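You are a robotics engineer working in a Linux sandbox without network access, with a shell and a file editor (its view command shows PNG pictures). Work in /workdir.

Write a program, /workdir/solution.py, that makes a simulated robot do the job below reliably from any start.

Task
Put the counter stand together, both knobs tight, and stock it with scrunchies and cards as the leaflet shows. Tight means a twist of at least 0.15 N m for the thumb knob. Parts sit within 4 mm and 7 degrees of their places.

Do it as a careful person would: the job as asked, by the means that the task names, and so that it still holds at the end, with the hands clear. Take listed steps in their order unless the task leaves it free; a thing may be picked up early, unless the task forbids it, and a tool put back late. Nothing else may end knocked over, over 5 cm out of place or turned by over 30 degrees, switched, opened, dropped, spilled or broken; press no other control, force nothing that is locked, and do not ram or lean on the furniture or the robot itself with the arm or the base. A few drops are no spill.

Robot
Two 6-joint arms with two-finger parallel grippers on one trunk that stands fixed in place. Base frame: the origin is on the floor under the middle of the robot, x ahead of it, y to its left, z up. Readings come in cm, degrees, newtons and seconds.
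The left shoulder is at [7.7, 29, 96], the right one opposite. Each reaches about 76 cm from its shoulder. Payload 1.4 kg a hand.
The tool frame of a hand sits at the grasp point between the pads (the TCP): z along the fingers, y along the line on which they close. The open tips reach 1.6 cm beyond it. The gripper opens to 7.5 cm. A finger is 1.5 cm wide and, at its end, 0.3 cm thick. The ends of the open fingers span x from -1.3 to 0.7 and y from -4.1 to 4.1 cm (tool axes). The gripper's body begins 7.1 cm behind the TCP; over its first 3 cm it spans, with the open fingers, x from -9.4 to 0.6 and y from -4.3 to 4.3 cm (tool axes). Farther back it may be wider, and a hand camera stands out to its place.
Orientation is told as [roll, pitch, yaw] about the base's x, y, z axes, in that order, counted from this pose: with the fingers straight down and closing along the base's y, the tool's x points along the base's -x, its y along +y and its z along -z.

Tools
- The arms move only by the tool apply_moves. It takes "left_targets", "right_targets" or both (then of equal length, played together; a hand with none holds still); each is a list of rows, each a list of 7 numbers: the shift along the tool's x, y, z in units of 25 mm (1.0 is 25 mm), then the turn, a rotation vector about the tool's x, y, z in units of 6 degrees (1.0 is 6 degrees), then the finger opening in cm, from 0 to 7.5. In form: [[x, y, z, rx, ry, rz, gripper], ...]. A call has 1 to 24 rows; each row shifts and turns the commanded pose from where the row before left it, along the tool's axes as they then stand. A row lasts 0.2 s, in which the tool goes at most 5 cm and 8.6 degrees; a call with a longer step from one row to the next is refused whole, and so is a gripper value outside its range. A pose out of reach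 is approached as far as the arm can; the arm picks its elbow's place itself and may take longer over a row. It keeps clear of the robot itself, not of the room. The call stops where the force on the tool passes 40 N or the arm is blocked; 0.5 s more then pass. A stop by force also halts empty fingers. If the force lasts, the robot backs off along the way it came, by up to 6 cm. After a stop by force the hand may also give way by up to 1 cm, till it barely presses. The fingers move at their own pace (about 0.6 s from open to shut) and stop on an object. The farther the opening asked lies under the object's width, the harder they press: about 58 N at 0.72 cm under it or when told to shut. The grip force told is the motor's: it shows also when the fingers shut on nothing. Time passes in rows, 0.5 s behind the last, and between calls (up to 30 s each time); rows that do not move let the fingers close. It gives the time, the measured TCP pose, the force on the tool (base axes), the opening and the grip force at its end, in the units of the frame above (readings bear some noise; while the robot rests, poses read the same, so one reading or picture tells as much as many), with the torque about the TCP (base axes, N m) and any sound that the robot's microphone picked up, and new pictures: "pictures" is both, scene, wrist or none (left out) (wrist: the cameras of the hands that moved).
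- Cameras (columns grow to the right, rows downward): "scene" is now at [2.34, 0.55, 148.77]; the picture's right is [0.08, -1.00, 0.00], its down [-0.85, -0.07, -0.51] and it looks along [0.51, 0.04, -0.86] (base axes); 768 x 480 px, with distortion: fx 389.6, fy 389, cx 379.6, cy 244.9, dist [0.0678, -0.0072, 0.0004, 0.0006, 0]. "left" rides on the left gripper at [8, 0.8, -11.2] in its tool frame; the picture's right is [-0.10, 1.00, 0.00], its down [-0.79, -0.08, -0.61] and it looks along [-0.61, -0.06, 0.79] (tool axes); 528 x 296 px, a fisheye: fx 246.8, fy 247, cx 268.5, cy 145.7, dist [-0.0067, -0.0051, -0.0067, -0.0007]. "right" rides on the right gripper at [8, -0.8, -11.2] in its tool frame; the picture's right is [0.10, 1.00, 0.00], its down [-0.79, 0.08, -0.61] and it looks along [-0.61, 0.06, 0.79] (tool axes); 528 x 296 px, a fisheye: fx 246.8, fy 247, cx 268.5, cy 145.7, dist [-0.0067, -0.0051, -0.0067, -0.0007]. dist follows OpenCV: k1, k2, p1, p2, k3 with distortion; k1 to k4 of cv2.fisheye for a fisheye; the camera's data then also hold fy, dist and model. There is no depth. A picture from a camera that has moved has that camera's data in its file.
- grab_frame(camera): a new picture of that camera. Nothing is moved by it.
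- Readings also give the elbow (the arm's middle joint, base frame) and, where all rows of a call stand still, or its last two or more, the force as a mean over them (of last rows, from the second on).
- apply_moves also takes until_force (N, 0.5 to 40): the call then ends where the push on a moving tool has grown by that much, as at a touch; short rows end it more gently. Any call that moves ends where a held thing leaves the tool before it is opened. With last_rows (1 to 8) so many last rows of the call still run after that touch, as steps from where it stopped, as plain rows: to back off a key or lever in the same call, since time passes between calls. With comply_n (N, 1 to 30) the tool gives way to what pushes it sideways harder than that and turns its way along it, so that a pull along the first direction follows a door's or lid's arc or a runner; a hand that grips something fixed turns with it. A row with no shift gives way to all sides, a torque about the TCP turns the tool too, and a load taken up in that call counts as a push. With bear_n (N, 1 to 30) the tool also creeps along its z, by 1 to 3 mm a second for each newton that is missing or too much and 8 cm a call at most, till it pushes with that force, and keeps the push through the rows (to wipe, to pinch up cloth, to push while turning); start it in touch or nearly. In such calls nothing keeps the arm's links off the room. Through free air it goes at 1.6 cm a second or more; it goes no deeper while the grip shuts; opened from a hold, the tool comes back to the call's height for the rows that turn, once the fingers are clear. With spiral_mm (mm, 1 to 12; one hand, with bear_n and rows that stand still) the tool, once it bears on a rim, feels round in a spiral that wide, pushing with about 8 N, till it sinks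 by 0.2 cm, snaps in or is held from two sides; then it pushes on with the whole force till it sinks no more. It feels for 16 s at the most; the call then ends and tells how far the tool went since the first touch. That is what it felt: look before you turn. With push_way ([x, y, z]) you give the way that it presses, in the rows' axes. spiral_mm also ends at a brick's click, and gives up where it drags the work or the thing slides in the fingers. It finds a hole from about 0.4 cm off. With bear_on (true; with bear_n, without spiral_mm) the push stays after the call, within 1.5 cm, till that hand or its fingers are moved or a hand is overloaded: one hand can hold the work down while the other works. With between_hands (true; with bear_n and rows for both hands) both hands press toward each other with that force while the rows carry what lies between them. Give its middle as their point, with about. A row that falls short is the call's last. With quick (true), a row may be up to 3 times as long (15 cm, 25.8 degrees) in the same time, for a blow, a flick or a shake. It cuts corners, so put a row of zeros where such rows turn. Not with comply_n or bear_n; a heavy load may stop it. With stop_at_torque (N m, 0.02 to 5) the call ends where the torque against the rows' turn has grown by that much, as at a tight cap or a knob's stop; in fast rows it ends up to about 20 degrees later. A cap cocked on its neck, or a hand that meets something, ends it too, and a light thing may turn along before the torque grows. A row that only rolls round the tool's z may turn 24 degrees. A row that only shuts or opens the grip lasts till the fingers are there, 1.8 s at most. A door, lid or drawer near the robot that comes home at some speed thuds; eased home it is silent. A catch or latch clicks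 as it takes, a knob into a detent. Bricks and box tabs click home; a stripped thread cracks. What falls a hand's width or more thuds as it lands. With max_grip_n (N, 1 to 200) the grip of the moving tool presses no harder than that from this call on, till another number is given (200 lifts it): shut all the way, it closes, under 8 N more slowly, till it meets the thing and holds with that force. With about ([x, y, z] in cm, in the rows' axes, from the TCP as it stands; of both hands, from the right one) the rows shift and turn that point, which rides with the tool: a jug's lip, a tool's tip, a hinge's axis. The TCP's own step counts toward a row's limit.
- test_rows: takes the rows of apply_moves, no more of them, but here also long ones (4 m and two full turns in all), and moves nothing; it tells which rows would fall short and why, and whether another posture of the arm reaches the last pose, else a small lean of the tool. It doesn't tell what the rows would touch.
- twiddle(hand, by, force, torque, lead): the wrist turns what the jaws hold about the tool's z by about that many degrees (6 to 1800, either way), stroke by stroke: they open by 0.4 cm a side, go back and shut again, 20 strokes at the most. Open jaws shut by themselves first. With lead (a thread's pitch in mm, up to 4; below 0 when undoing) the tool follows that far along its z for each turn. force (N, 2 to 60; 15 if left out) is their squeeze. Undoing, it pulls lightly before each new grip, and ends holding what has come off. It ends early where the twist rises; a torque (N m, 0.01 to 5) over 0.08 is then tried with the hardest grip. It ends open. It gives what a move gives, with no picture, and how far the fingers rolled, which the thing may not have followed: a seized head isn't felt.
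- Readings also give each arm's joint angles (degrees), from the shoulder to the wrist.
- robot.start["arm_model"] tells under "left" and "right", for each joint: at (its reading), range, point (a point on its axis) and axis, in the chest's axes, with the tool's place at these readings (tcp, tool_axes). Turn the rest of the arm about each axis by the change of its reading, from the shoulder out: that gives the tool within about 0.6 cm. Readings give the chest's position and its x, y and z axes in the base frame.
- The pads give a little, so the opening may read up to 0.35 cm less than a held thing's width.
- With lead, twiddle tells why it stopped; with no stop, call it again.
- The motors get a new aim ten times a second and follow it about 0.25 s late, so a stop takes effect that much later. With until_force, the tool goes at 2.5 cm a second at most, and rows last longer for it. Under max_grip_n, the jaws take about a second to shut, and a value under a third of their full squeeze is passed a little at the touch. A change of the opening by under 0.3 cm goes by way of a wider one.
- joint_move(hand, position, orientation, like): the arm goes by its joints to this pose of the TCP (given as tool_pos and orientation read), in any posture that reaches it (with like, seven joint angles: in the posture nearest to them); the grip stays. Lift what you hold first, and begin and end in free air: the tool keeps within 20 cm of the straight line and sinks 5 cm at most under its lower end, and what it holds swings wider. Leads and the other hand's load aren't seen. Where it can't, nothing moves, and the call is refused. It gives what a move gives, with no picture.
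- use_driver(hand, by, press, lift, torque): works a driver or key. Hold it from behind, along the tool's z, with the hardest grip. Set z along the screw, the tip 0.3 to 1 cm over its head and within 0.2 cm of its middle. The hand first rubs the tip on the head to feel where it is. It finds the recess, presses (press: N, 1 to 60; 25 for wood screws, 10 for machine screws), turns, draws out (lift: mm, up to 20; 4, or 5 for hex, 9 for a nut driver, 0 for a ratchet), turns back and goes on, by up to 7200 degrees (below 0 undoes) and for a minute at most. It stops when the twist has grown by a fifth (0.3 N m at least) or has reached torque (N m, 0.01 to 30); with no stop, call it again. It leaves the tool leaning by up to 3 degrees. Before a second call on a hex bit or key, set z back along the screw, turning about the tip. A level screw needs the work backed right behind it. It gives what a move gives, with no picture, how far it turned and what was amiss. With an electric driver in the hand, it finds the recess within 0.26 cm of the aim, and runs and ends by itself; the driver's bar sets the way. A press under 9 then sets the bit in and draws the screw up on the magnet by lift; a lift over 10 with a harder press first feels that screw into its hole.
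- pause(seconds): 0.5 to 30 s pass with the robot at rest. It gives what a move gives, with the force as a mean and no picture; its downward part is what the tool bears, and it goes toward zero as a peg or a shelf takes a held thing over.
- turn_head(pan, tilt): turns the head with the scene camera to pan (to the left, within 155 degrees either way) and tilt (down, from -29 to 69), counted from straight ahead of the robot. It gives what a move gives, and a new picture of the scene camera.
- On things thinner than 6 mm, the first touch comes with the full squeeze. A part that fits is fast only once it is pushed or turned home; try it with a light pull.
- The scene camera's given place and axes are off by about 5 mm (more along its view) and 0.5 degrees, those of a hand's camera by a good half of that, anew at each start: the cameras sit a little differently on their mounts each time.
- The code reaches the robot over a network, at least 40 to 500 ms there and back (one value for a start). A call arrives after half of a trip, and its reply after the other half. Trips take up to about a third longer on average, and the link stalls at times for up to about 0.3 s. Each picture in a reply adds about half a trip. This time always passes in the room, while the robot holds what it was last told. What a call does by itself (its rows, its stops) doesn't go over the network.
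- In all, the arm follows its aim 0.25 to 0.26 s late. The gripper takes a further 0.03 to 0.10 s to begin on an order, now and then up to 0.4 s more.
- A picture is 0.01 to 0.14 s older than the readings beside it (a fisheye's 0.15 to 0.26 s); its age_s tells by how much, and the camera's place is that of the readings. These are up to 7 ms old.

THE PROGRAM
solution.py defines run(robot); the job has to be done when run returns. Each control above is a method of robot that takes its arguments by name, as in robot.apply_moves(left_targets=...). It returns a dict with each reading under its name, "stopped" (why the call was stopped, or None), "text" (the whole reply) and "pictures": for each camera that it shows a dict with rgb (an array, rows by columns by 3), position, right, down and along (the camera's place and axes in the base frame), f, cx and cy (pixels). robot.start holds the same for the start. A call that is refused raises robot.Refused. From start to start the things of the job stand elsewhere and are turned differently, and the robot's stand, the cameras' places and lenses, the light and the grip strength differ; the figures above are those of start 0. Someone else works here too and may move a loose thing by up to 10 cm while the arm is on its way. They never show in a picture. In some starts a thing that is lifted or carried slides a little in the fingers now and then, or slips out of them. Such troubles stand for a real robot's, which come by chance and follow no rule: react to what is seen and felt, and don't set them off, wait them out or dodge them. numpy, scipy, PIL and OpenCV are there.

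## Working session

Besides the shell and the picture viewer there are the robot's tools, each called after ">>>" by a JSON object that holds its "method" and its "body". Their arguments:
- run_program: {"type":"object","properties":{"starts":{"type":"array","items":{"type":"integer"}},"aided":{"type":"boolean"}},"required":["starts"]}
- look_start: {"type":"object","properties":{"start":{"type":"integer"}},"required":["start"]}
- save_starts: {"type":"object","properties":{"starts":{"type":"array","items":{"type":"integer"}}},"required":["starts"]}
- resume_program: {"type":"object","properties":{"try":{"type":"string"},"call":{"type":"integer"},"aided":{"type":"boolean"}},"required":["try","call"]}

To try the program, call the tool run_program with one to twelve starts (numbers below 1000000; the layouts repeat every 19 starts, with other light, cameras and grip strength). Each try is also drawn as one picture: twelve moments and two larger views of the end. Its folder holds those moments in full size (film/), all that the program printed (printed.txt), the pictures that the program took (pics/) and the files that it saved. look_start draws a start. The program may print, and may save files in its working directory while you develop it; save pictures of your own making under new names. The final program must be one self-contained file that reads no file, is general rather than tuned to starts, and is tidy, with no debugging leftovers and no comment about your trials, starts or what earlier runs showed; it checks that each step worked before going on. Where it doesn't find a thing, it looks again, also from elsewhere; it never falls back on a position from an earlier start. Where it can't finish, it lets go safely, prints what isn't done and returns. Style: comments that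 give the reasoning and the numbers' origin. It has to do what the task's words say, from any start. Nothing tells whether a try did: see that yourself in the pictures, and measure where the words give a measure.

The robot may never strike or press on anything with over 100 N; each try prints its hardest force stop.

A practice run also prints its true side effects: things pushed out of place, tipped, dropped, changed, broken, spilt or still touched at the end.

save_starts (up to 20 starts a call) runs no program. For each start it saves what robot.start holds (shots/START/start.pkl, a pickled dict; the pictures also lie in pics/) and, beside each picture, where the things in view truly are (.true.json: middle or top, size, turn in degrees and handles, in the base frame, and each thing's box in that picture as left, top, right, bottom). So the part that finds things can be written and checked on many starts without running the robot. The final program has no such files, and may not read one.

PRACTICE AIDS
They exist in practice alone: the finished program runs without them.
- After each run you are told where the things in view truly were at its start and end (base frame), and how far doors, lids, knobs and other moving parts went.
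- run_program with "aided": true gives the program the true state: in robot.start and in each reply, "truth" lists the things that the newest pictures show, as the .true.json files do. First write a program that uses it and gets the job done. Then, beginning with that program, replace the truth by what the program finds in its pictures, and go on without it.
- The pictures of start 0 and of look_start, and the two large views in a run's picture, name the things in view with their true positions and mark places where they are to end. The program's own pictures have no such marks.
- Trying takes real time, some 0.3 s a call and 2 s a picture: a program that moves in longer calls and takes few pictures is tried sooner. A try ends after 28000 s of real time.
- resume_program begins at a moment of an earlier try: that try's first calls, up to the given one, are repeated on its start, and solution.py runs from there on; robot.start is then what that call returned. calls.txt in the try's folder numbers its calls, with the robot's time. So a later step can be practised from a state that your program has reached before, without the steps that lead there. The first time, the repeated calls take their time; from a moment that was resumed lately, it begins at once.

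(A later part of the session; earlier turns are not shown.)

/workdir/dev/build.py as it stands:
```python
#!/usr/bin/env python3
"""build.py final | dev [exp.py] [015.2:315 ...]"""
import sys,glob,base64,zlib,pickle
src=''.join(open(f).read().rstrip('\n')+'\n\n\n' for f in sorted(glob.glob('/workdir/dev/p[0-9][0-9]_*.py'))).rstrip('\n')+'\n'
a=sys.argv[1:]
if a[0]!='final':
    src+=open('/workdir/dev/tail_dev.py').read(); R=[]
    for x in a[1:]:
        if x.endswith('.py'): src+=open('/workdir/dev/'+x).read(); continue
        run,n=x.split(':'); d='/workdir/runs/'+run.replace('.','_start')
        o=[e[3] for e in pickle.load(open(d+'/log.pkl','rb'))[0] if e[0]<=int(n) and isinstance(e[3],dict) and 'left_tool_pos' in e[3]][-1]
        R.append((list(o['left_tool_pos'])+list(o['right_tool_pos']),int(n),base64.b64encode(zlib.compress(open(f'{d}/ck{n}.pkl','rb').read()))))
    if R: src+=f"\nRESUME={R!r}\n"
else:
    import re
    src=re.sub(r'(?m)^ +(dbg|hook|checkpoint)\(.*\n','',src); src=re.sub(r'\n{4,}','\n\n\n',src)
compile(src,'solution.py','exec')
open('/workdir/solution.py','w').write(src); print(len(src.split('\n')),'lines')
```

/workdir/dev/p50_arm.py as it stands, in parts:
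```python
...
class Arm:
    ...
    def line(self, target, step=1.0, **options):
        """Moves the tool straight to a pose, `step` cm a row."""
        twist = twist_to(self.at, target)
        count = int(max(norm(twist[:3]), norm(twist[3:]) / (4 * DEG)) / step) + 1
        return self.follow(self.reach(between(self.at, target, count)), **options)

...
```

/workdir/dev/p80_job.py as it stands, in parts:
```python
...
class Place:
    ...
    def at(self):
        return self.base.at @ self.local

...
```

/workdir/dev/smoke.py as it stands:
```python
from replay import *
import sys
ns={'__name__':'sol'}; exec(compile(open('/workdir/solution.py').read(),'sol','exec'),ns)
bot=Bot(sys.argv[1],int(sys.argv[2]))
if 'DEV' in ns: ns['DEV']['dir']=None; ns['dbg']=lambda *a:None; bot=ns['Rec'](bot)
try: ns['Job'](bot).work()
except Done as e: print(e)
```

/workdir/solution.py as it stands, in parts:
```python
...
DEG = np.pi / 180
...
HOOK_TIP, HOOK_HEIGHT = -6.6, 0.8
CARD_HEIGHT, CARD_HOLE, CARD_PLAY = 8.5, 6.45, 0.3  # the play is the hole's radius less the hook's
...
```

```bash
cd /workdir/dev; sed -n 19,37p p30_parts.py; sed -n 60,76p p30_parts.py; sed -n '1,/^class Thing/p' p40_world.py; sed -n '/^class Plan/,$p' p40_world.py
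```

```text
# The rack that the cards come in; they lean back 3 degrees in their slots.
CARD_SLOTS = [shift(x, y, 0.6) @ turn(EY, 3) for x in (-7.75, -1.15) for y in (-4.2, 4.2)]
HEADER_SLOT = shift(7.55, 0, 0.6) @ turn(EY, 3)
FRONT = turn(EY, -90)  # stands a flat drawing up on a part's front, its x upward


def rectangle(xs, ys, z=0.0):
    return [(xs[0], ys[0], z), (xs[1], ys[0], z), (xs[1], ys[1], z), (xs[0], ys[1], z)]


def plinth_shape(colour):
    shape = box(colour, (-5.5, 5.5), (-21, 21), (0, PLINTH_TOP))
    for side in (-1, 1):
        shape += mark("dark", ring(1.15, PLINTH_TOP, 4) + (SQUARE_SOCKET[0], side * SQUARE_SOCKET[1], 0))
        shape += mark("dark", ring(0.81, PLINTH_TOP) + (ROUND_SOCKET[0], side * ROUND_SOCKET[1], 0))
    return shape




def card_shape(colour):
    face = mark("any", ring(0.5, 0.1) + (CARD_HOLE, 0, 0)) + mark("any", rectangle((0.3, 5.5), (-1.95, 1.95), 0.1))
    return box(colour, (-0.1, 0.1), (-2.2, 2.2), (0, CARD_HEIGHT)) + face.placed(FRONT)


def rest(tip_over=0, lift=0.0):
    """A way to lie on the table: tipped over backwards by so many degrees."""
    return shift(z=lift) @ turn(EY, tip_over)


# For each kind: its shape from its colour, and its ways to lie.
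KINDS = {
    "plinth": (plinth_shape, [rest()]),
    "rack": (lambda colour: box(colour, (-10.38, 10.38), (-7.95, 7.95), (0, 1.8)), [rest()]),
    "rail": (rail_shape, [rest()]),
# ---------------------------------------------------------------- what is where
# One Kalman filter holds the poses of all things together with the errors of the arms
# and cameras. Every outline that is fitted in any picture improves them all, so the
# arms calibrate themselves, and two cameras on one part give its pose in depth too.

class Filter:
    def __init__(self):
        self.nodes = []
        self.doubt = np.zeros((240, 240))

    def enrol(self, node, doubt):
        """Gives a node six places in the state, and returns them."""
        slot = slice(6 * len(self.nodes), 6 * len(self.nodes) + 6)
        self.nodes.append((node, slot))
        self.doubt[slot, slot] = doubt
        return slot

    def observe(self, view, node, shape, cover, rough=0.0, jolt=None, strays=()):
        """Fits the node's shape in the view and, if it is there, learns from that.

        `jolt` is the covariance of a move that the node may have made unnoticed, and `strays` are
        poses farther off that it may have got into. Either is believed only if it matches clearly better.
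        """
        view.at, guess = view.camera.at, node.at
        rates = node.rates() - twist_map(inv(view.at) @ guess) @ view.camera.rates()
        # Blur and shading shift a whole outline by some tenths of a millimetre, and swell it
        # by as much, which looks like being nearer.
        size, eye = norm(np.ptp(shape.corners(), axis=0)), np.r_[(inv(guess) @ view.at)[:3, 3], 0, 0, 0]
        bias = 0.001 * norm(eye) + rough / 3
        doubt = (rates @ self.doubt @ rates.T + spread(bias, 1.5 * bias / size / DEG)
                 + np.outer(eye, eye) * (0.004 * norm(eye) / size) ** 2)
        fit = Fit(view, shape, guess, doubt, cover, rough)
        if jolt is not None and fit.due > 5 and (strays or not fit.good):
            for at in strays:  # just so much that the farthest of them is no surprise
                jolt = jolt + np.outer(twist_to(guess, at), twist_to(guess, at)) / (9 * len(strays))
            other = Fit(view, shape, guess, doubt + jolt, cover, rough, strays)
            bar = fit.match * (fit.surprise < 30)
            better = other.match > bar + 0.15
            if size > 16:  # the ends of a long thing are only a small share of its outline
                better = other.match > max(bar, 0.75) and other.score > 1.04 * fit.score * fit.good + 4
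            if other.good and (better or not strays):
                fit, doubt = other, doubt + jolt
                node.loosen(jolt)
        if fit.good:
            gain = self.doubt @ rates.T @ fit.stiffness
            self.doubt -= gain @ (doubt - fit.doubt) @ gain.T
            self.doubt = (self.doubt + self.doubt.T) / 2
            for each, slot in self.nodes:
                each.nudge(gain[slot] @ twist_to(guess, fit.at))
            view.at = view.camera.at
        return fit


class Node:
    """A frame of uncertain pose `local` on a parent frame, or in the room."""

    def __init__(self, belief, parent, local, doubt):
        self.belief, self.parent, self.local = belief, parent, local
        self.slot = belief.enrol(self, doubt)

    @property
    def at(self):
        return self.parent.at @ self.local if self.parent else self.local

    def rates(self):
        """The frame's twist for a unit change of each number of the state."""
        out = twist_map(self.local) @ self.parent.rates() if self.parent else np.zeros((6, len(self.belief.doubt)))
        out[:, self.slot] += np.eye(6)
        return out

    def nudge(self, twist):
        self.local = moved(self.local, twist)

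    def loosen(self, doubt, keep=1.0):
        self.belief.doubt[self.slot] *= keep
        self.belief.doubt[:, self.slot] *= keep
        self.belief.doubt[self.slot, self.slot] += doubt

    def attach(self, parent, local, doubt):
        self.parent, self.local = parent, local
        self.loosen(doubt, keep=0.0)


class Numbers:
    """Six plain unknowns of the filter."""

    def __init__(self, belief, values, deviations):
        self.values = np.array(values, float)
        self.slot = belief.enrol(self, np.diag(np.square(deviations)))

    def nudge(self, change):
        self.values += change


def level_spread(at, cm, degrees, up=0.02, tilt=0.1):
    """Covariance for a pose that may slide and turn on a level surface."""
    axes = twist_map(pose(axes=at[:3, :3]))
    return axes @ spread((cm, cm, up), (tilt, tilt, degrees)) @ axes.T


class Thing(Node):
class Plan:
    """A view laid flat on the table, CELL cm to a cell, to search for things from scratch."""

    CELL = 0.4
    GRID = np.dstack(np.meshgrid(np.arange(12, 88, CELL), np.arange(-76, 86, CELL)))

    def __init__(self, view, cover, table, level=TABLE):
        self.view, self.cover, self.level = view, cover, level
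        self.on_table = table.gap(np.insert(self.GRID, 2, level, 2).reshape(-1, 3)).reshape(self.GRID.shape[:2]) < -1.5
        self.unknown = view.hidden.copy()
        coarse = np.dstack(np.meshgrid(*(np.arange(0.5, n, 2) for n in view.hidden.shape[::-1])))
        eye = view.at[:3, 3]
        ground = view.on_level(coarse, level + 0.3)
        covered = np.zeros(coarse.shape[:2], np.uint8)
        rays = unit(ground - eye)
        for planes, corners in cover.solids:
            towards = unit(corners.mean(0) - eye)
            near = rays @ towards >= (unit(corners - eye) @ towards).min()
            covered[near] |= Shape(solids=[(planes, corners)]).entry(eye, ground[near]) < 1
        self.unknown |= cv2.dilate(cv2.resize(covered, self.unknown.shape[::-1]), disc(1))
        self.levels = {}

    def flat(self, image, height):
        if height not in self.levels:
            self.levels[height] = self.view.project(np.insert(self.GRID, 2, self.level + height, 2))
        # The top of a tall thing may show in front of a thing that is already known.
        unsure = np.maximum(0.35, 0.8 * image * (height > 3))
        return sample(np.where(self.unknown, unsure, image), self.levels[height])

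    def candidates(self, thing, lying, count):
        """Poses at which the thing's footprint is of its colour and the rim round it is not."""
        corners = put(lying, thing.shape.solids[0][1])
        middle, top = put(lying, thing.middle) * (1, 1, 0), corners[:, 2].max()
        # What shows the colour at all heights of the thing is its footprint, free of parallax.
        image = self.view.colour("foreign" if thing.kind == "card" else thing.colour)
        if thing.kind == "rack":  # the cards hide much of its wood
            image = (image + 1 - self.view.colour("table")) / 2
        heights = ((0.4, 0.6) if thing.kind in ("scrunchie", "knob") else (0.6, 1.0) if thing.colour == "white"
                   else (0.18, 0.5, 0.85))
        print_ = np.min([self.flat(image, round(top * part, 1)) for part in heights], 0)
        radius = int(norm((corners - middle)[:, :2]).max() / self.CELL) + 5
        yaws = [0] if thing.round and lying[2, 2] > 0.5 else range(-90, 90, 5)
        scores = []
        for yaw in yaws:
            outline = put(turn(EZ, yaw), corners - middle)[:, :2] / self.CELL + radius
            inner = np.zeros((2 * radius + 1,) * 2, np.float32)
            cv2.fillConvexPoly(inner, cv2.convexHull(np.rint(outline * 16).astype(np.int32)), 1, shift=4)
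            rim = cv2.dilate(inner, disc(3)) - cv2.dilate(inner, disc(1))
            if thing.rough:  # a ring: its hole counts as rim
                cv2.circle(inner, (radius, radius), 3, 0, -1)
                cv2.circle(rim, (radius, radius), 2, 4, -1)
            inner = cv2.GaussianBlur(inner, (3, 3), 0) ** 4
            scores.append(cv2.filter2D(print_, -1, inner / inner.sum() - rim / rim.sum()))
        best = np.max(scores, 0) * self.on_table
        for _ in range(count):
            cell = np.unravel_index(best.argmax(), best.shape)
            if best[cell] < (0.4 if thing.kind == "card" else 0.28):
                return
            yaw = yaws[np.argmax([score[cell] for score in scores])]
            for flip in (0,) if len(yaws) == 1 or thing.kind == "rack" else (0, 180):
                yield best[cell], shift(*self.GRID[cell], self.level) @ turn(EZ, yaw + flip) @ shift(*-middle) @ lying
            best[norm(self.GRID - self.GRID[cell]) < radius * self.CELL / 2] = 0

    def find(self, thing):
        """The best fit of the thing anywhere on the table, or None."""
        found = []
        for rank, lying in enumerate(thing.rests if thing.fallen else thing.rests[:1]):
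            for score, guess in self.candidates(thing, lying, 4):
                doubt = thing.sliding(guess, 0.6, 2, tilt=6 if thing.fallen else 0.1)
                fit = Fit(self.view, thing.shape, guess, doubt, self.cover, thing.rough)
                if fit.match > 0.5 and fit.due > 5 and self.cover.gap(put(fit.at, [thing.middle]))[0] > 0:
                    found.append((score + fit.match + 0.3 * (end_evidence(self.view, thing, fit.at) - rank), fit))
        return max(found, key=lambda pair: pair[0])[1] if found else None


def end_evidence(view, thing, at):
    """How much the marks that tell a thing's ends apart speak for this pose, from 0 to 1."""
    def look(image, points):
        return sample(image, view.project(put(at, points))[None])[0]

    if thing.kind == "upright":  # the stud is darker than what lies beside it
        light = look(view.light, [(0, y, z) for y in (0, -0.9, 0.9) for z in (15.9, 16.3, 16.7)])
        return np.clip((light[3:].mean() - light[:3].mean()) / 0.3, 0, 1)
    if thing.kind == "rail":
        return np.mean([look(view.colour(label), [(-1.1, y + dy, RAIL_TOP) for dy in (-0.6, 0, 0.6)]).max()
                        for label, y in HOOKS.items()])
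    if thing.kind == "card":  # so are the two hair ties
        light = look(view.light, [(0, y, z + dz) for dz in (0, -0.7, 0.7) for y in (-1.2, 1.2) for z in (2.5, 4.0)])
        return np.clip((light[4:].mean() - light[:4].mean()) / 0.2, 0, 1)
    if thing.kind == "plinth":
        return look(view.colour("dark"), [(x, side * y, PLINTH_TOP) for x, y in (SQUARE_SOCKET, ROUND_SOCKET)
                                          for side in (-1, 1)]).mean()
    return 0.0


def largest_patch(mask):
    _, labels, stats, _ = cv2.connectedComponentsWithStats(mask.astype(np.uint8))
    return labels == 1 + stats[1:, 4].argmax() if len(stats) > 1 else labels > 0


def find_table(view):
    """The space over the table top, and the wall that runs close along its left edge."""
    green = cv2.morphologyEx((view.colour("table") > 0.7).astype(np.uint8), cv2.MORPH_OPEN, disc(2))
    green &= largest_patch(cv2.dilate(green, disc(15)))  # things may cut the green in two
    points = view.on_level(np.argwhere(green)[::3, ::-1], TABLE)
    bounds = {yaw: np.percentile(put(turn(EZ, -yaw), points), [0.2, 99.8], axis=0).T for yaw in range(-12, 13)}
    yaw = min(bounds, key=lambda yaw: np.ptp(bounds[yaw][0]))
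    xs, ys = bounds[yaw][0] - (0, 4), bounds[yaw][1]  # the strip along the back wall is out of reach anyway
    return [box(None, *sides, (0, 200)).placed(turn(EZ, yaw)) for sides in ((xs, ys), ((-50, 150), (ys[1], 200)))]


def find_leaflet(view, table):
    """A solid round the leaflet: the widest pale patch on the table, leaning back from its foot."""
    plan = Plan(view, Shape(), table)
    pale = (view.light > view.table_light - 0.1) & (norm(view.chroma - np.float32((0.21, 0.06))) < 0.11)
    pale = cv2.morphologyEx((plan.flat(pale.astype(np.float32), 0) > 0.5).astype(np.uint8), cv2.MORPH_CLOSE, disc(2))
    points = plan.GRID[largest_patch(pale * plan.on_table)]
    foot = cv2.convexHull(points[points[:, 0] < points[:, 0].min() + 12].astype(np.float32))[:, 0]
    foot = cv2.approxPolyDP(foot, 0.5, True)[:, 0]
    # It is 28 cm high and leans back by more than 12 cm.
    return solid(None, [(x + back, y, TABLE + up) for x, y in foot for back, up in ((0, 0), (12, 28), (20, 0))])
```

```bash
cd /workdir; cmp solution.py dev/final_061.py.txt && echo same; wc solution.py; ls -d */06* 2>/dev/null | tail -15; ls
```

```text
same
  2463  16357 133238 solution.py
runs/060_start281
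runs/060_start284
runs/060_start298
runs/061_start132
runs/061_start133
runs/061_start134
runs/061_start135
runs/061_start136
runs/061_start137
runs/061_start138
runs/061_start139
runs/061_start140
runs/061_start141
runs/061_start142
runs/061_start143
dev
pics
runs
shots
solution.py
start0
```

```bash
cd /workdir/dev; ls; grep -n "0.05 \* at\[2, 2\]" -B25 -A12 p60_rig.py; grep -n "def hang" -A95 p80_job.py
```

```text
D
E
a_.py
ba.py
ba1.0.pkl
ba2.2.pkl
ba4.pkl
build.py
cache
cal13.pkl
calls.py
cand.py
e1.py
e10.py
e11.py
e12.py
e13.py
e14.py
e15.py
e2.py
e3.py
e4.py
e5.py
e6.py
e7.py
e8.py
e9.py
ed.py
ends.py
final_051.py.txt
final_061.py.txt
fr.py
heads.py
knobs.py
lab.py
layouts.pkl
lint.py
old_parts.py
p10_geom.py
p20_vision.py
p30_parts.py
p40_world.py
p50_arm.py
p60_rig.py
p70_hands.py
p80_job.py
probe_base.py
replay.py
rings.py
s1.py
s2.py
sheet.py
show.py
sim.py
smoke.py
t_121.py
t_129.py
t_206.py
t_276.py
t_cal.py
t_cal2.py
t_cal3.py
t_cap.py
t_cardlook.py
t_cards.py
t_cast.py
t_dev.py
t_ends.py
t_ext.py
t_green.py
t_hangs.py
t_held.py
t_jump.py
t_l2.py
t_lying.py
t_marg.py
t_marg2.py
t_meas.py
t_moved.py
t_new.py
t_patch.py
t_peck.py
t_peck2.py
t_plan.py
t_plan2.py
t_present.py
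t_rail.py
t_reach.py
t_routes.py
t_settle.py
t_shots.py
t_slid.py
t_st.py
t_stray.py
t_stray2.py
t_stroke.py
t_survey.py
t_tip.py
tail_dev.py
162-                    and Fit(view, thing.shape, thing.at, spread(0.1, 0.5), cover).good):
163-                dbg('flipped', thing.centre, tr('upright'))
164-                thing.attach(None, flipped, thing.sliding(flipped, 0.3, 1))
165-
166-    def study(self, thing):
167-        """Looks from three sides how a thing lies. One view does not tell whether it leans on something."""
168-        arm, views = self.nearest(thing), [self.view()]
169-        thing.loosen(thing.sliding(thing.at, 1, 3, 1, 0.1 if thing.kind == "knob" else 8))
170-        there = self.observe(views[0], thing).good
171-        while len(views) < 3 and self.watch(arm, [thing.centre], views[-1]):
172-            views.append(self.view(arm))
173-            self.register(views[-1], [thing])
174-            there |= self.observe(views[-1], thing).good
175-        if not there:
176-            thing.fallen = True
177-            raise self.lose(thing, "does not lie as expected")
178-        if thing.kind == "upright":  # its roll hardly shows in its outline, but it comes to rest on a face
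179-            at = thing.at @ turn(EZ, heading(-thing.at[2]))
180-            thing.attach(None, at, thing.sliding(at, 0.3, 1, 0.1))
181-        self.tell_ends(views[-1])
182-        if thing.kind == "knob" and len(views) == 3:  # nearly a ball in outline, so all its ways to lie are tried
183-            cover, centre = self.solids([thing]), thing.centre
184-            guesses = [pose(centre) @ turn(EZ, yaw) @ pose(axes=lying[:3, :3]) @ pose(-thing.middle)
185-                       for lying in thing.rests for yaw in (range(0, 360, 20) if lying[0, 2] > 0.1 else [0])]
186-            scores = [np.mean([Fit(view, thing.shape, at, thing.sliding(at, 0.2, 4, 0.2), cover).match
187:                               for view in views[-2:]]) + 0.05 * at[2, 2] for at in guesses]
188-            at = guesses[np.argmax(scores)]
189-            dbg('scores', (np.array(scores) * 100).round().astype(int))
190-            thing.attach(None, at, thing.sliding(at, 0.3, 5, 0.2))
191-        dbg('fallen', thing, thing.centre, thing.at[:3, 2], tr(thing.kind))
192-
193-    def calibrate(self, arm):
194-        """Looks at the fingers and the plinth from postures that differ in every joint."""
195-        for yaw, tilt, roll, aside, opening in ((0, 15, 0, 8, 7.5), (-20, 40, -45, 6, 4), (-80, 10, 0, 2, 7.5),
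196-                                                (-50, 35, 40, 6, 7.5)):
197-            for nearer in range(0, 30, 4):
198-                target = (pose(self.plinth.centre + (-8 - nearer, aside * arm.sign, 0))
199-                          @ tool_axes(yaw * arm.sign, tilt, roll * arm.sign) @ shift(9, 0, -18))
605:    def hang(self, place):
606-        """Hangs a card near the tip of its hook, clear of its neighbours, and pushes it on to its place.
607-
608-        A card keeps any twist that it gets on a hook. The push with two fingertips squares it.
609-        """
610-        if not place.filled:
611-            self.hook_on(place, 1.2)
612-            for each in self.places:  # the fingers may have brushed the neighbours, so these are looked at again
613-                each.finished &= each.kind != "card" or abs(each.local[1, 3] - place.local[1, 3]) > 6
614-        card = place.thing
615-        tips = [shift(-0.32, 0, CARD_HOLE) @ tool_axes(0, tilt) @ shift(0.7, 0, -1.55) for tilt in (38, 46, 55)]
616-        tips, arm = max(itertools.product(tips, [arm for arm in self.arms[::-1] if not arm.load]),
617-                        key=lambda pair: min(pair[1].leeway(pair[1].joints_for(place.at @ pair[0])), 4))
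618-        for attempt in range(4):
619-            arm.opening, before = 6.0, place.at @ shift(x=-3.5) @ tips
620-            (arm.travel if norm((arm.at - before)[:3, 3]) > 4 else arm.line)(before)
621-            card.loosen(spread(0.15, (2, 2, 8)))
622-            if not self.look([arm], card):
623-                raise self.lose(card, "is not on its hook")
624-            dbg('hangs', rel(card, place.at), [t for t in tr('hang') if abs(t[0][1] - card.at[1, 3]) < 2.5])
625-            out, _, _, askew, _, twisted = twist_to(place.at, card.at)
626-            if out > -0.25 and abs(twisted) < 3.5 * DEG:
627-                place.finished = True
628-                return
629-            arm.opening = 2.2 * np.cos(twisted)  # halfway between the hook and either edge
630-            # It hangs askew if the hook is off the middle of the hole, 3.5 cm above the card's centre
631-            # of gravity. The fingertips take it along sideways by that much as it slides.
632-            push = max(-out, 0.1) + 0.08 * attempt * (out < -0.25)  # friction would leave it as short again
633-            way = np.array([1, np.clip(3.5 * askew / push, -0.4, 0.4) * (abs(twisted) < 15 * DEG), 0])
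634-            arm.home_in(place.at @ pose(out * EX - 2 * way) @ tips, -place.at[:3, :3] @ way, within=0.15)
635-            arm.line(place.at @ pose(out * EX + push * way) @ tips, 0.1)
636-            card.attach(self.rail, place.local @ shift(x=(inv(place.at) @ arm.at @ inv(tips))[0, 3]), spread(0.15, 2))
637-            arm.line(place.at @ shift(x=-1.5) @ tips, 0.15)
638-        raise Trouble(f"the {place.name} does not hang square")
639-
640-    def locate(self, view, thing):
641-        """A lost part may be in its place after all. A scrunchie may even have dropped there."""
642-        for place in self.places:
643-            dropped_in = thing.kind == "scrunchie" and thing.fallen and place.takes(thing)
644-            if place.thing is thing or dropped_in and place is self.next_place():
645-                thing.attach(place.base, place.seat, spread((1.0 if thing.kind == "card" else 0.15, 0.15, 0.15), 2))
646-                if self.observe(view, thing, spread(0, 0)).good:
647-                    place.thing, thing.state, thing.fallen = thing, "home", False
648-                    return
649-        super().locate(view, thing)
650-
651-    def next_place(self):
652-        return next((place for place in self.places if not place.done), None)
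653-
654-    def recover(self):
655-        """Clears the view and finds every part again, looking from elsewhere for those that are lost."""
656-        dropped = [thing for thing in self.things if thing.state == "lost" and thing.fallen]
657-        for arm in self.arms:
658-            arm.back_out()
659-        with contextlib.suppress(Trouble):  # either arm may have to wait for the other to leave
660-            self.park(self.right)
661-        for arm in self.arms:
662-            self.park(arm)
663-        self.survey(self.view())
664-        for arm, x, y in itertools.product(self.arms, (40, 52), (12, 35)):
665-            if not arm.load and any(thing.state == "lost" for thing in self.things):
666-                arm.travel(shift(x - 10, y * arm.sign, 104) @ tool_axes((y - 35) * arm.sign, x - 10), WIDE)
667-                self.survey(self.view(arm))
668-        for arm in self.arms:
669-            if arm.load and arm.load.kind not in ("header", "card"):  # it may sit badly in the fingers
670-                dropped.append(arm.load)
671-                with contextlib.suppress(Trouble):
672-                    self.put_down(arm, self.spots(arm.load))
673-        for thing in self.things:
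674-            thing.fallen |= thing.state == "lost"  # the next search tries its other ways to lie too
675-            if thing in dropped and thing.state == "loose":
676-                self.study(thing)
677-
678-    def inspect(self):
679-        """Looks, with the arms out of the way, whether all that has been done still holds."""
680-        done = [place for place in self.places if place.done]
681-        self.recover()
682-        for place in done:
683-            if not place.done:
684-                raise Trouble(f"the {place.name} has left its place")
685-
686-    def advance(self, place):
687-        if place.kind in ("scrunchie", "rail"):
688-            self.draw_near()
689-        if place.kind == "card":
690-            self.return_rack()
691-        {"post": self.plug, "upright": self.plug, "scrunchie": self.thread, "rail": self.lay,
692-         "knob": self.screw, "header": self.crown, "card": self.hang}[place.kind](place)
693-
694-    def work(self):
695-        """Fills the places in order. After a setback it looks round and starts that step over."""
696-        setbacks, upset = [], True
697-        while True:
698-            place = self.next_place()
699-            if setbacks.count(place) == PATIENCE:
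700-                return
```

```bash
cd /workdir/dev; grep -n "LinAlgError" -B30 -A40 p*.py | cut -c1-170; cat E
```

```text
p80_job.py-684-                raise Trouble(f"the {place.name} has left its place")
p80_job.py-685-
p80_job.py-686-    def advance(self, place):
p80_job.py-687-        if place.kind in ("scrunchie", "rail"):
p80_job.py-688-            self.draw_near()
p80_job.py-689-        if place.kind == "card":
p80_job.py-690-            self.return_rack()
p80_job.py-691-        {"post": self.plug, "upright": self.plug, "scrunchie": self.thread, "rail": self.lay,
p80_job.py-692-         "knob": self.screw, "header": self.crown, "card": self.hang}[place.kind](place)
p80_job.py-693-
p80_job.py-694-    def work(self):
p80_job.py-695-        """Fills the places in order. After a setback it looks round and starts that step over."""
p80_job.py-696-        setbacks, upset = [], True
p80_job.py-697-        while True:
p80_job.py-698-            place = self.next_place()
p80_job.py-699-            if setbacks.count(place) == PATIENCE:
p80_job.py-700-                return
p80_job.py-701-            try:
p80_job.py-702-                if not self.calibrated:
p80_job.py-703-                    self.begin()
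p80_job.py-704-                elif upset:
p80_job.py-705-                    upset = False
p80_job.py-706-                    self.recover()
p80_job.py-707-                elif place:
p80_job.py-708-                    checkpoint(self, place.name)
p80_job.py-709-                    self.advance(place)
p80_job.py-710-                    if all(each.done for each in self.places if each.kind == place.kind):
p80_job.py-711-                        self.inspect()
p80_job.py-712-                else:
p80_job.py-713-                    return
p80_job.py:714:            except (Trouble, self.robot.Refused, np.linalg.LinAlgError) as trouble:
p80_job.py-715-                print(f"Setback: {trouble}.")
p80_job.py-716-                dbg('TROUBLE', trouble)
p80_job.py-717-                setbacks.append(place)
p80_job.py-718-                upset = True
p80_job.py-719-                if setbacks.count(place) == 2 and place and place.kind == "card" and not self.all("card", "held"):
p80_job.py-720-                    self.places.sort(key=lambda each: each is place)  # the other cards may be in its way
p80_job.py-721-
p80_job.py-722-    def leave(self):
p80_job.py-723-        """Sets down what the hands still hold, takes them away, and tells what is left to do."""
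p80_job.py-724-        for arm in self.arms:
p80_job.py-725-            try:
p80_job.py-726-                arm.back_out()
p80_job.py-727-                if arm.load:
p80_job.py-728-                    spots = self.spots(arm.load)  # a card cannot be laid flat; stood on its edge, it lies down itself
p80_job.py-729-                    self.put_down(arm, spots + [at @ inv(arm.load.rests[0]) for at in spots])
p80_job.py-730-                self.park(arm)
p80_job.py-731-            except (Trouble, self.robot.Refused) as trouble:
p80_job.py-732-                print(f"The {arm.side} hand is not clear: {trouble}.")
p80_job.py-733-        undone = [place.name for place in self.places if not place.done]
p80_job.py-734-        print(f"Not done: {', '.join(undone)}." if undone else "The stand is built and stocked.")
p80_job.py-735-
p80_job.py-736-
p80_job.py-737-def run(robot):
p80_job.py-738-    job = Job(robot)
p80_job.py-739-    try:
p80_job.py-740-        job.work()
p80_job.py-741-        checkpoint(job, 'end')
p80_job.py-742-    finally:
p80_job.py-743-        job.leave()
#!/bin/sh
cd /workdir/dev; python3 -c "import sys; sys.path.insert(0,'.'); from ed import *; exec(sys.stdin.read())"
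```

```bash
cd /workdir/dev; grep -n "COLOURS = " -B8 -A16 p*.py | cut -c1-175; grep -n "^FRICTION\|^BACKLASH\|^STIFFNESS\|^WORK_SPOT" -B4 -A3 p*.py | cut -c1-175; grep -n "surprise" -B3 -A3 p20_vision.py | cut -c1-175; grep -n "class Job" -A50 p80_job.py | cut -c1-175; cat ed.py
```

```text
p20_vision.py-1-# ---------------------------------------------------------------- pictures
p20_vision.py-2-# A colour is the pair log(R/G), log(B/G) less that of the table top in the same
p20_vision.py-3-# picture, which takes out shade and colour cast. Each class is a line between two
p20_vision.py-4-# such pairs (its paler and its deeper look) and a tolerance round that line.
p20_vision.py:5:COLOURS = {
p20_vision.py-6-    "table": ((0.03, 0.02), (-0.07, -0.04), 0.07),
p20_vision.py-7-    "white": ((0.15, 0.07), (0.22, 0.13), 0.07),
p20_vision.py-8-    "warm": ((0.22, 0.08), (0.31, 0.0), 0.06),  # white in the light that the plinth throws back
p20_vision.py-9-    "wood": ((0.33, -0.23), (0.61, -0.62), 0.14),
p20_vision.py-10-    "pink": ((0.68, 0.33), (1.25, 0.62), 0.19),
p20_vision.py-11-    "purple": ((0.52, 0.80), (0.80, 1.30), 0.24),
p20_vision.py-12-    "teal": ((-0.45, 0.10), (-2.50, 0.18), 0.19),
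p20_vision.py-13-    "yellow": ((0.36, -0.90), (0.50, -2.60), 0.19),
p20_vision.py-14-    "red": ((1.10, 0.0), (2.50, 0.20), 0.26),
p20_vision.py-15-    "orange": ((0.76, -0.45), (1.05, -1.15), 0.19),
p20_vision.py-16-    "green": ((-0.32, -0.38), (-1.20, -1.20), 0.24),
p20_vision.py-17-    "blue": ((-0.05, 0.42), (-0.80, 0.90), 0.24),
p20_vision.py-18-}
p20_vision.py-19-
p20_vision.py-20-
p20_vision.py-21-def off_colour(chroma, name):
p50_arm.py-4-LINKS = (((0, 0, 0), 2), ((2, 0, 0), 1), ((0, 0, 26.4), 1), ((24.5, 0, 6), 1), ((7.4, 0, 0), 2), ((0, 0, 0), 0))
p50_arm.py-5-FLANGE = shift(16.63, 0, -4.4) @ turn(EY, 90)
p50_arm.py-6-LIMITS = np.array([[-120, -60, -66, -88, -88, -118], [120, 118, 76, 88, 88, 118]]) * DEG
p50_arm.py-7-MASSES = ((1, 1.3, (0, 0, 13)), (2, 1.0, (12, 0, 5)), (3, 0.45, (6, 0, 4)), (5, 1.1, (6, 0, -0.3)))  # link, kg, where
p50_arm.py:8:FRICTION = np.array([0.25, 0.72, 0.52, 0.42, 0.42, 0.37]) * DEG  # how far each joint trails its command
p50_arm.py:9:BACKLASH = np.array([0.16, 0.05, 0.01, 0.04, 0.05, 0.03]) * DEG  # and how far the link trails the reading
p50_arm.py-10-DROOP = np.array([0, -0.15, -0.15, 0, 0, 0]) * DEG  # makes up for the weight that the motors leave uncarried
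p50_arm.py:11:STIFFNESS = np.array([80, 80, 80, 10, 10, 10])  # N m per radian
p50_arm.py-12-WIDE = 7.5
p50_arm.py-13-
p50_arm.py-14-# One finger with its pad in the plane y = 0, fitted to its outline in the hand cameras.
--
p80_job.py-1-# ---------------------------------------------------------------- the job
p80_job.py-2-
p80_job.py-3-KNOB_REACH = 44.0  # cm from an arm's base, fingers straight down at the height of the knobs
p80_job.py:4:WORK_SPOT = (39, 2)
p80_job.py-5-PATIENCE = 5  # setbacks at one step before it is given up
p80_job.py-6-TIGHT = 0.26  # N m: the task's 0.15, and twice the scatter of the readings on top
p80_job.py-7-
336-                break
337-        self.score, self.match, self.due, self.at, self.doubt = max(results, key=lambda result: result[0])
338-        away = twist_to(guess, self.at)
339:        self.surprise = away @ self.stiffness @ away
340:        self.good = self.due > 5 and self.match > 0.5 and self.surprise < 30
341-
342-    def search(self, doubt):
343-        random = np.random.default_rng(0)
38:class Job(Hands):
39-    def __init__(self, robot):
40-        super().__init__(robot)
41-        self.rail, = self.all("rail")
42-        self.calibrated, self.rack_stood = False, None
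43-        sides, floor = {1: "left", -1: "right"}, PLINTH_TOP - SOCKET_DEPTH
44-
45-        def pair(kind, colours, base, socket, height):
46-            return [Place(f"{sides[side]} {colour} {kind}", kind, colour, base,
47-                          shift(socket[0], side * socket[1], height)) for side, colour in zip(sides, colours)]
48-
49-        # in the order of the leaflet
50-        self.places = pair("post", ["wood"] * 2, self.plinth, ROUND_SOCKET, floor)
51-        self.places += pair("upright", ["white"] * 2, self.plinth, SQUARE_SOCKET, floor)
52-        for layer, colours in enumerate(zip(STACKS[1], STACKS[-1])):
53-            self.places += pair("scrunchie", colours, self.plinth, ROUND_SOCKET, PLINTH_TOP + 1.4 * layer)
54-        self.places.append(Place("rail", "rail", "white", self.plinth, RAIL_SEAT))
55-        self.places += pair("knob", ["pink"] * 2, self.rail, (0, SQUARE_SOCKET[1]), RAIL_TOP)
56-        self.places.append(Place("header", "header", "pink", self.rail, shift(z=SLOT_FLOOR)))
57-        hem = HOOK_HEIGHT - CARD_HOLE - CARD_PLAY
58-        self.places += [Place(f"{colour} card", "card", colour, self.rail, shift(-4, HOOKS[colour], hem))
59-                        for colour in ("orange", "green", "red", "blue")]
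60-
61-    def begin(self):
62-        """Clears the view, finds the parts, and calibrates the arms on them."""
63-        for arm in self.arms:
64-            self.park(arm)
65-        for pan, tilt in ((0, 55), (10, 50), (-10, 60)):
66-            view = self.turn_head(pan, tilt)
67-            self.table, wall = find_table(view)
68-            self.room = DECK + wall + find_leaflet(view, self.table)
69-            self.survey(view)
70-            if self.plinth.state != "lost":
71-                break
72-        else:
73-            raise Trouble("the plinth is not in sight")
74-        for arm in self.arms:
75-            self.calibrate(arm)
76-            self.park(arm)
77-        self.calibrated = True
78-
79-    def bring(self, place, back, short=np.eye(4)):
80-        """Fetches a part for a place. Returns the arm, the part, and its seat in the base's axes."""
81-        things = [thing for thing in self.things if place.takes(thing) and thing.state in ("loose", "held")]
82-        if not things:
83-            raise Trouble(f"no part found for the {place.name}")
84-        arm, spin = self.fetch(things, place.at @ short, back)
85-        for each in self.places:
86-            each.thing = None if each.thing is arm.load else each.thing
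87-        place.thing, place.seat, place.finished, arm.way_out = arm.load, place.local @ spin, False, back
88-        return arm, arm.load, place.seat
import glob
def sub(old,new,count=1):
    hits=[f for f in sorted(glob.glob('/workdir/dev/p[0-9][0-9]_*.py')) if old in open(f).read()]
    assert len(hits)==1 and (count==0 or open(hits[0]).read().count(old)==count),(hits,old[:80])
    s=open(hits[0]).read(); open(hits[0],'w').write(s.replace(old,new))
def func(name,new,cls=None):
    """replaces a def or class (by name) with new text"""
    import ast
    hits=[]
    for f in sorted(glob.glob('/workdir/dev/p[0-9][0-9]_*.py')):
        t=ast.parse(open(f).read())
        for top in t.body:
            for n in [top]+(top.body if isinstance(top,ast.ClassDef) else []):
                if getattr(n,'name',None)==name and (cls is None or getattr(top,'name',None)==cls): hits.append((f,min([n.lineno]+[d.lineno for d in n.decorator_list]),n.end_lineno))
    assert len(hits)==1,(name,hits)
    f,a,b=hits[0]; L=open(f).read().split('\n')
    L[a-1:b+(new=='')]=new.strip('\n').split('\n') if new else []; open(f,'w').write('\n'.join(L))
```

```bash
cd /workdir; sed -n 1,50p solution.py
```

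```text
"""Builds the counter stand and stocks it, in the order of its leaflet.

1. The two posts and the two uprights go into the plinth, which is then slid near.
2. Three scrunchies go onto each post.
3. The rail goes over the uprights' studs, and both knobs are screwed tight.
4. The header goes into the rail's slot, and each card onto the hook of its colour.

The parts fit within a millimetre, while the arms are soft and read their pose some
millimetres and degrees wrong. So the program fits the parts' outlines in its pictures,
which calibrates the arms as it goes, and it looks before and after each step. A step
that goes wrong is begun anew after a look round.
"""

import contextlib
import itertools

import cv2
import numpy as np
from scipy.spatial import ConvexHull
from scipy.spatial.transform import Rotation

# ---------------------------------------------------------------- poses
# A pose is a 4 x 4 matrix, lengths are in cm. A "twist" is a small change of a
# pose in its own axes: three shifts, then a rotation vector in radians.

DEG = np.pi / 180
EX, EY, EZ = np.eye(3)


def pose(position=(0, 0, 0), axes=np.eye(3)):
    out = np.eye(4)
    out[:3, :3], out[:3, 3] = axes, position
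    return out


def shift(x=0.0, y=0.0, z=0.0):
    return pose((x, y, z))


def rot(vector):
    return cv2.Rodrigues(np.array(vector, float))[0]


def turn(axis, degrees):
    return pose(axes=rot(np.asarray(axis) * degrees * DEG))


def inv(at):
    return pose(-at[:3, :3].T @ at[:3, 3], at[:3, :3].T)
```

```bash
cd /workdir/dev; grep -n "WORK_SPOT" -B6 -A8 p*.py | cut -c1-175 | sed -n 1,80p; sed -n 1,4p p50_arm.py; grep -n "STIFFNESS\|BACKLASH\|FRICTION" p*.py | cut -c1-170
```

```text
p80_job.py-1-# ---------------------------------------------------------------- the job
p80_job.py-2-
p80_job.py-3-KNOB_REACH = 44.0  # cm from an arm's base, fingers straight down at the height of the knobs
p80_job.py:4:WORK_SPOT = (39, 2)
p80_job.py-5-PATIENCE = 5  # setbacks at one step before it is given up
p80_job.py-6-TIGHT = 0.26  # N m: the task's 0.15, and twice the scatter of the readings on top
p80_job.py-7-
p80_job.py-8-
p80_job.py-9-def whorl(step, count):
p80_job.py-10-    """Offsets about `step` apart that fill a disc from its middle out, as a sunflower's seeds do."""
p80_job.py-11-    return [step * np.sqrt(i) * np.array([np.cos(2.4 * i), np.sin(2.4 * i)]) for i in range(count)]
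p80_job.py-12-
--
p80_job.py-196-            for pivot, yaw in itertools.product(pivots, (-360, 0, 360)):
p80_job.py-197-                if abs(yaw - start[2]) < 200:
p80_job.py-198-                    stops = [tuple(start), (*pivot, start[2]), (*pivot, yaw), (*goal, yaw)]
p80_job.py-199-                    tracks, swept, hit, clear = zip(*map(leg, stops, stops[1:]))
p80_job.py-200-                    if all(clear):
p80_job.py-201-                        track, hit = np.concatenate(tracks), set().union(*hit)
p80_job.py:202:                        cost = norm(np.subtract(goal, WORK_SPOT)) + 4 * len(hit) + 0.1 * len(track)
p80_job.py-203-                        options.append((cost, track, sum(swept, Shape()), [thing for thing in loose if thing in hit]))
p80_job.py-204-        if not options:
p80_job.py-205-            raise Trouble("no room to draw the plinth near")
p80_job.py-206-        return min(options, key=lambda option: option[0])[1:]
p80_job.py-207-
p80_job.py-208-    def holds(self, arm, pegs, track):
p80_job.py-209-        """The best ways for an arm to hold one of some pegs: (poses that it lasts, ease, joints, how)."""
p80_job.py-210-        stand = [thing for thing in self.things if self.plinth in (thing, thing.parent)]
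# ---------------------------------------------------------------- the arms
# The chain of robot.start["arm_model"], brought to a posture with the upper arm upright
# and the rest level: each joint's place on the link before it, and its axis.
LINKS = (((0, 0, 0), 2), ((2, 0, 0), 1), ((0, 0, 26.4), 1), ((24.5, 0, 6), 1), ((7.4, 0, 0), 2), ((0, 0, 0), 0))
p50_arm.py:8:FRICTION = np.array([0.25, 0.72, 0.52, 0.42, 0.42, 0.37]) * DEG  # how far each joint trails its command
p50_arm.py:9:BACKLASH = np.array([0.16, 0.05, 0.01, 0.04, 0.05, 0.03]) * DEG  # and how far the link trails the reading
p50_arm.py:11:STIFFNESS = np.array([80, 80, 80, 10, 10, 10])  # N m per radian
p50_arm.py:234:            step = np.clip(joints, command - FRICTION, command + FRICTION) - joints
p50_arm.py:235:            joints, self.linkage.slack = joints + step, np.clip(self.linkage.slack - step, -BACKLASH, BACKLASH)
p50_arm.py:242:            self.lead = np.clip(self.lead + 4 * (joints - self.goal), -FRICTION, FRICTION)
p50_arm.py:274:        goal = goal + way * BACKLASH
p50_arm.py:275:        run_up = -way * (2 * FRICTION + np.maximum(abs(run_up), 0.35 * DEG))
p50_arm.py:277:            self.goal, self.lead = goal, way * FRICTION
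p50_arm.py:282:            self.trim = np.clip(self.trim + 0.75 * (goal - self.linkage.read), -3.5 * FRICTION, 3.5 * FRICTION)
p50_arm.py:325:            wind.append(torques / STIFFNESS)
p50_arm.py:339:        return (self.torque[2] + STIFFNESS[5] * (self.linkage.solve(self.aim) - self.linkage.read)[5]) / 2
```

```bash
cd /workdir/dev; sed -n 170,196p p80_job.py | cut -c1-170; cp p60_rig.py /tmp/p60.bak; cp p80_job.py /tmp/p80.bak; cp p50_arm.py /tmp/p50.bak; cp p20_vision.py /tmp/p20.bak
./E <<'E'
sub("+ 0.05 * at[2, 2] for at in guesses]", "+ 0.08 * (at[2, 2] > 0.9) for at in guesses]  # mostly it stands")
sub("""        for attempt in range(4):
            arm.opening, before = 6.0""", """        for attempt in range(5):
            arm.opening, before = 6.0""")
sub("""            if out > -0.25 and abs(twisted) < 3.5 * DEG:
""", """            short = out < -0.17  # under half of the task's 4 mm and 7 degrees; the rest is left for the look's error
            if not short and abs(twisted) < 3.5 * DEG:
""")
sub("push = max(-out, 0.1) + 0.08 * attempt * (out < -0.25)  # friction would leave it as short again",
    "push = max(-out - 0.06, 0.1) + 0.08 * attempt * short  # sparing at first, as it cannot be drawn back")
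sub("except (Trouble, self.robot.Refused, np.linalg.LinAlgError) as trouble:", "except (Trouble, self.robot.Refused, ValueError) as trouble:  # the last: a fit with no solution")
sub("""# such pairs (its paler and its deeper look) and a tolerance round that line.
""", """# such pairs (its paler and its deeper look) and a tolerance round that line, all
# measured on the parts' own surfaces.
""")
sub("""        self.good = self.due > 5 and self.match > 0.5 and self.surprise < 30
""", """        self.good = self.due > 5 and self.match > 0.5 and self.surprise < 30  # chi-square of six unknowns: 1 in 25000
""")
sub("STIFFNESS = np.array([80, 80, 80, 10, 10, 10])  # N m per radian", "STIFFNESS = np.array([80, 80, 80, 10, 10, 10])  # N m per radian: the torque that is read, over the joint's lag")
sub("WORK_SPOT = (39, 2)\n", "WORK_SPOT = (39, 2)  # for the plinth: between the arms, with its knobs in reach and room for a hand before its hooks\n")
sub("""        hem = HOOK_HEIGHT - CARD_HOLE - CARD_PLAY
""", """        hem = HOOK_HEIGHT - CARD_HOLE - CARD_PLAY  # the leaflet's plan shows the cards 4 cm before the rail's middle
""")
E
python3 -c "
from scipy.stats import chi2; print(1/chi2.sf(30,6))"
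./build.py final; python3 lint.py; diff final_061.py.txt ../solution.py; OMP_NUM_THREADS=1 timeout 500 python3 smoke.py 060_start298 60 | tail -3
```

```text
        """Poses that lead the plinth to the work spot, past the rack and over few loose things."""
        loose = [thing for thing in self.things[2:] if thing.state == "loose" and not thing.parent]
        firm = self.solids(loose + [thing for thing in self.things if self.plinth in (thing, thing.parent)])
        skins = [put(thing.at, thing.skin) * (1, 1, 0) + (0, 0, TABLE + 1) for thing in loose]
        start = np.r_[self.plinth.at[:2, 3], heading(self.plinth.at[:, 0])]
        rim = self.plinth.skin[self.plinth.skin[:, 2] < 1] + EZ
        least = min(firm.gap(put(self.plinth.at, rim)).min() - 0.2, 2)
        legs = {}

        def leg(a, b):
            if (a, b) not in legs:
                count = int(max(norm(np.subtract(a, b)[:2]) / 0.8, abs(a[2] - b[2]) / 2.5)) + 1
                track = np.array([shift(x, y, TABLE) @ turn(EZ, yaw) for x, y, yaw in np.linspace(a, b, count + 1)[1:]])
                swept = sum((self.plinth.shape.bulk(at) for at in track[::-3]), Shape())
                clear = firm.gap(np.concatenate([put(at, rim) for at in track[::-2]])).min() > least
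                hit = {thing for thing, skin in zip(loose, skins) if clear and swept.gap(skin).min() < 2}
                legs[a, b] = track, swept, hit, clear
            return legs[a, b]

        options = []
        for goal in itertools.product((36, 38, 40), range(-4, 9, 2)):
            if self.knob_reach(shift(*goal)) > KNOB_REACH - 1.5:
                continue
            pivots = [goal, (start[0], goal[1]), (goal[0], start[1])]
            if abs(start[2]) > 45:  # it faces away, and needs room to be turned round
                pivots = itertools.product((43, 46), range(-9, 16, 3))
            for pivot, yaw in itertools.product(pivots, (-360, 0, 360)):
25439.823910288815
2466 lines
unused []
long [] 2466
91c91,92
< # such pairs (its paler and its deeper look) and a tolerance round that line.
---
> # such pairs (its paler and its deeper look) and a tolerance round that line, all
> # measured on the parts' own surfaces.
427c428
<         self.good = self.due > 5 and self.match > 0.5 and self.surprise < 30
---
>         self.good = self.due > 5 and self.match > 0.5 and self.surprise < 30  # chi-square of six unknowns: 1 in 25000
849c850
< STIFFNESS = np.array([80, 80, 80, 10, 10, 10])  # N m per radian
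---
> STIFFNESS = np.array([80, 80, 80, 10, 10, 10])  # N m per radian: the torque that is read, over the joint's lag
1456c1457
<                                for view in views[-2:]]) + 0.05 * at[2, 2] for at in guesses]
---
>                                for view in views[-2:]]) + 0.08 * (at[2, 2] > 0.9) for at in guesses]  # mostly it stands
1749c1750
< WORK_SPOT = (39, 2)
---
> WORK_SPOT = (39, 2)  # for the plinth: between the arms, with its knobs in reach and room for a hand before its hooks
1802c1803
<         hem = HOOK_HEIGHT - CARD_HOLE - CARD_PLAY
---
>         hem = HOOK_HEIGHT - CARD_HOLE - CARD_PLAY  # the leaflet's plan shows the cards 4 cm before the rail's middle
2342c2343
<         for attempt in range(4):
---
>         for attempt in range(5):
2349c2350,2351
<             if out > -0.25 and abs(twisted) < 3.5 * DEG:
---
>             short = out < -0.17  # under half of the task's 4 mm and 7 degrees; the rest is left for the look's error
>             if not short and abs(twisted) < 3.5 * DEG:
2355c2357
<             push = max(-out, 0.1) + 0.08 * attempt * (out < -0.25)  # friction would leave it as short again
---
>             push = max(-out - 0.06, 0.1) + 0.08 * attempt * short  # sparing at first, as it cannot be drawn back
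2436c2438
<             except (Trouble, self.robot.Refused, np.linalg.LinAlgError) as trouble:
---
>             except (Trouble, self.robot.Refused, ValueError) as trouble:  # the last: a fit with no solution
diverged 61 apply_moves apply_moves
```

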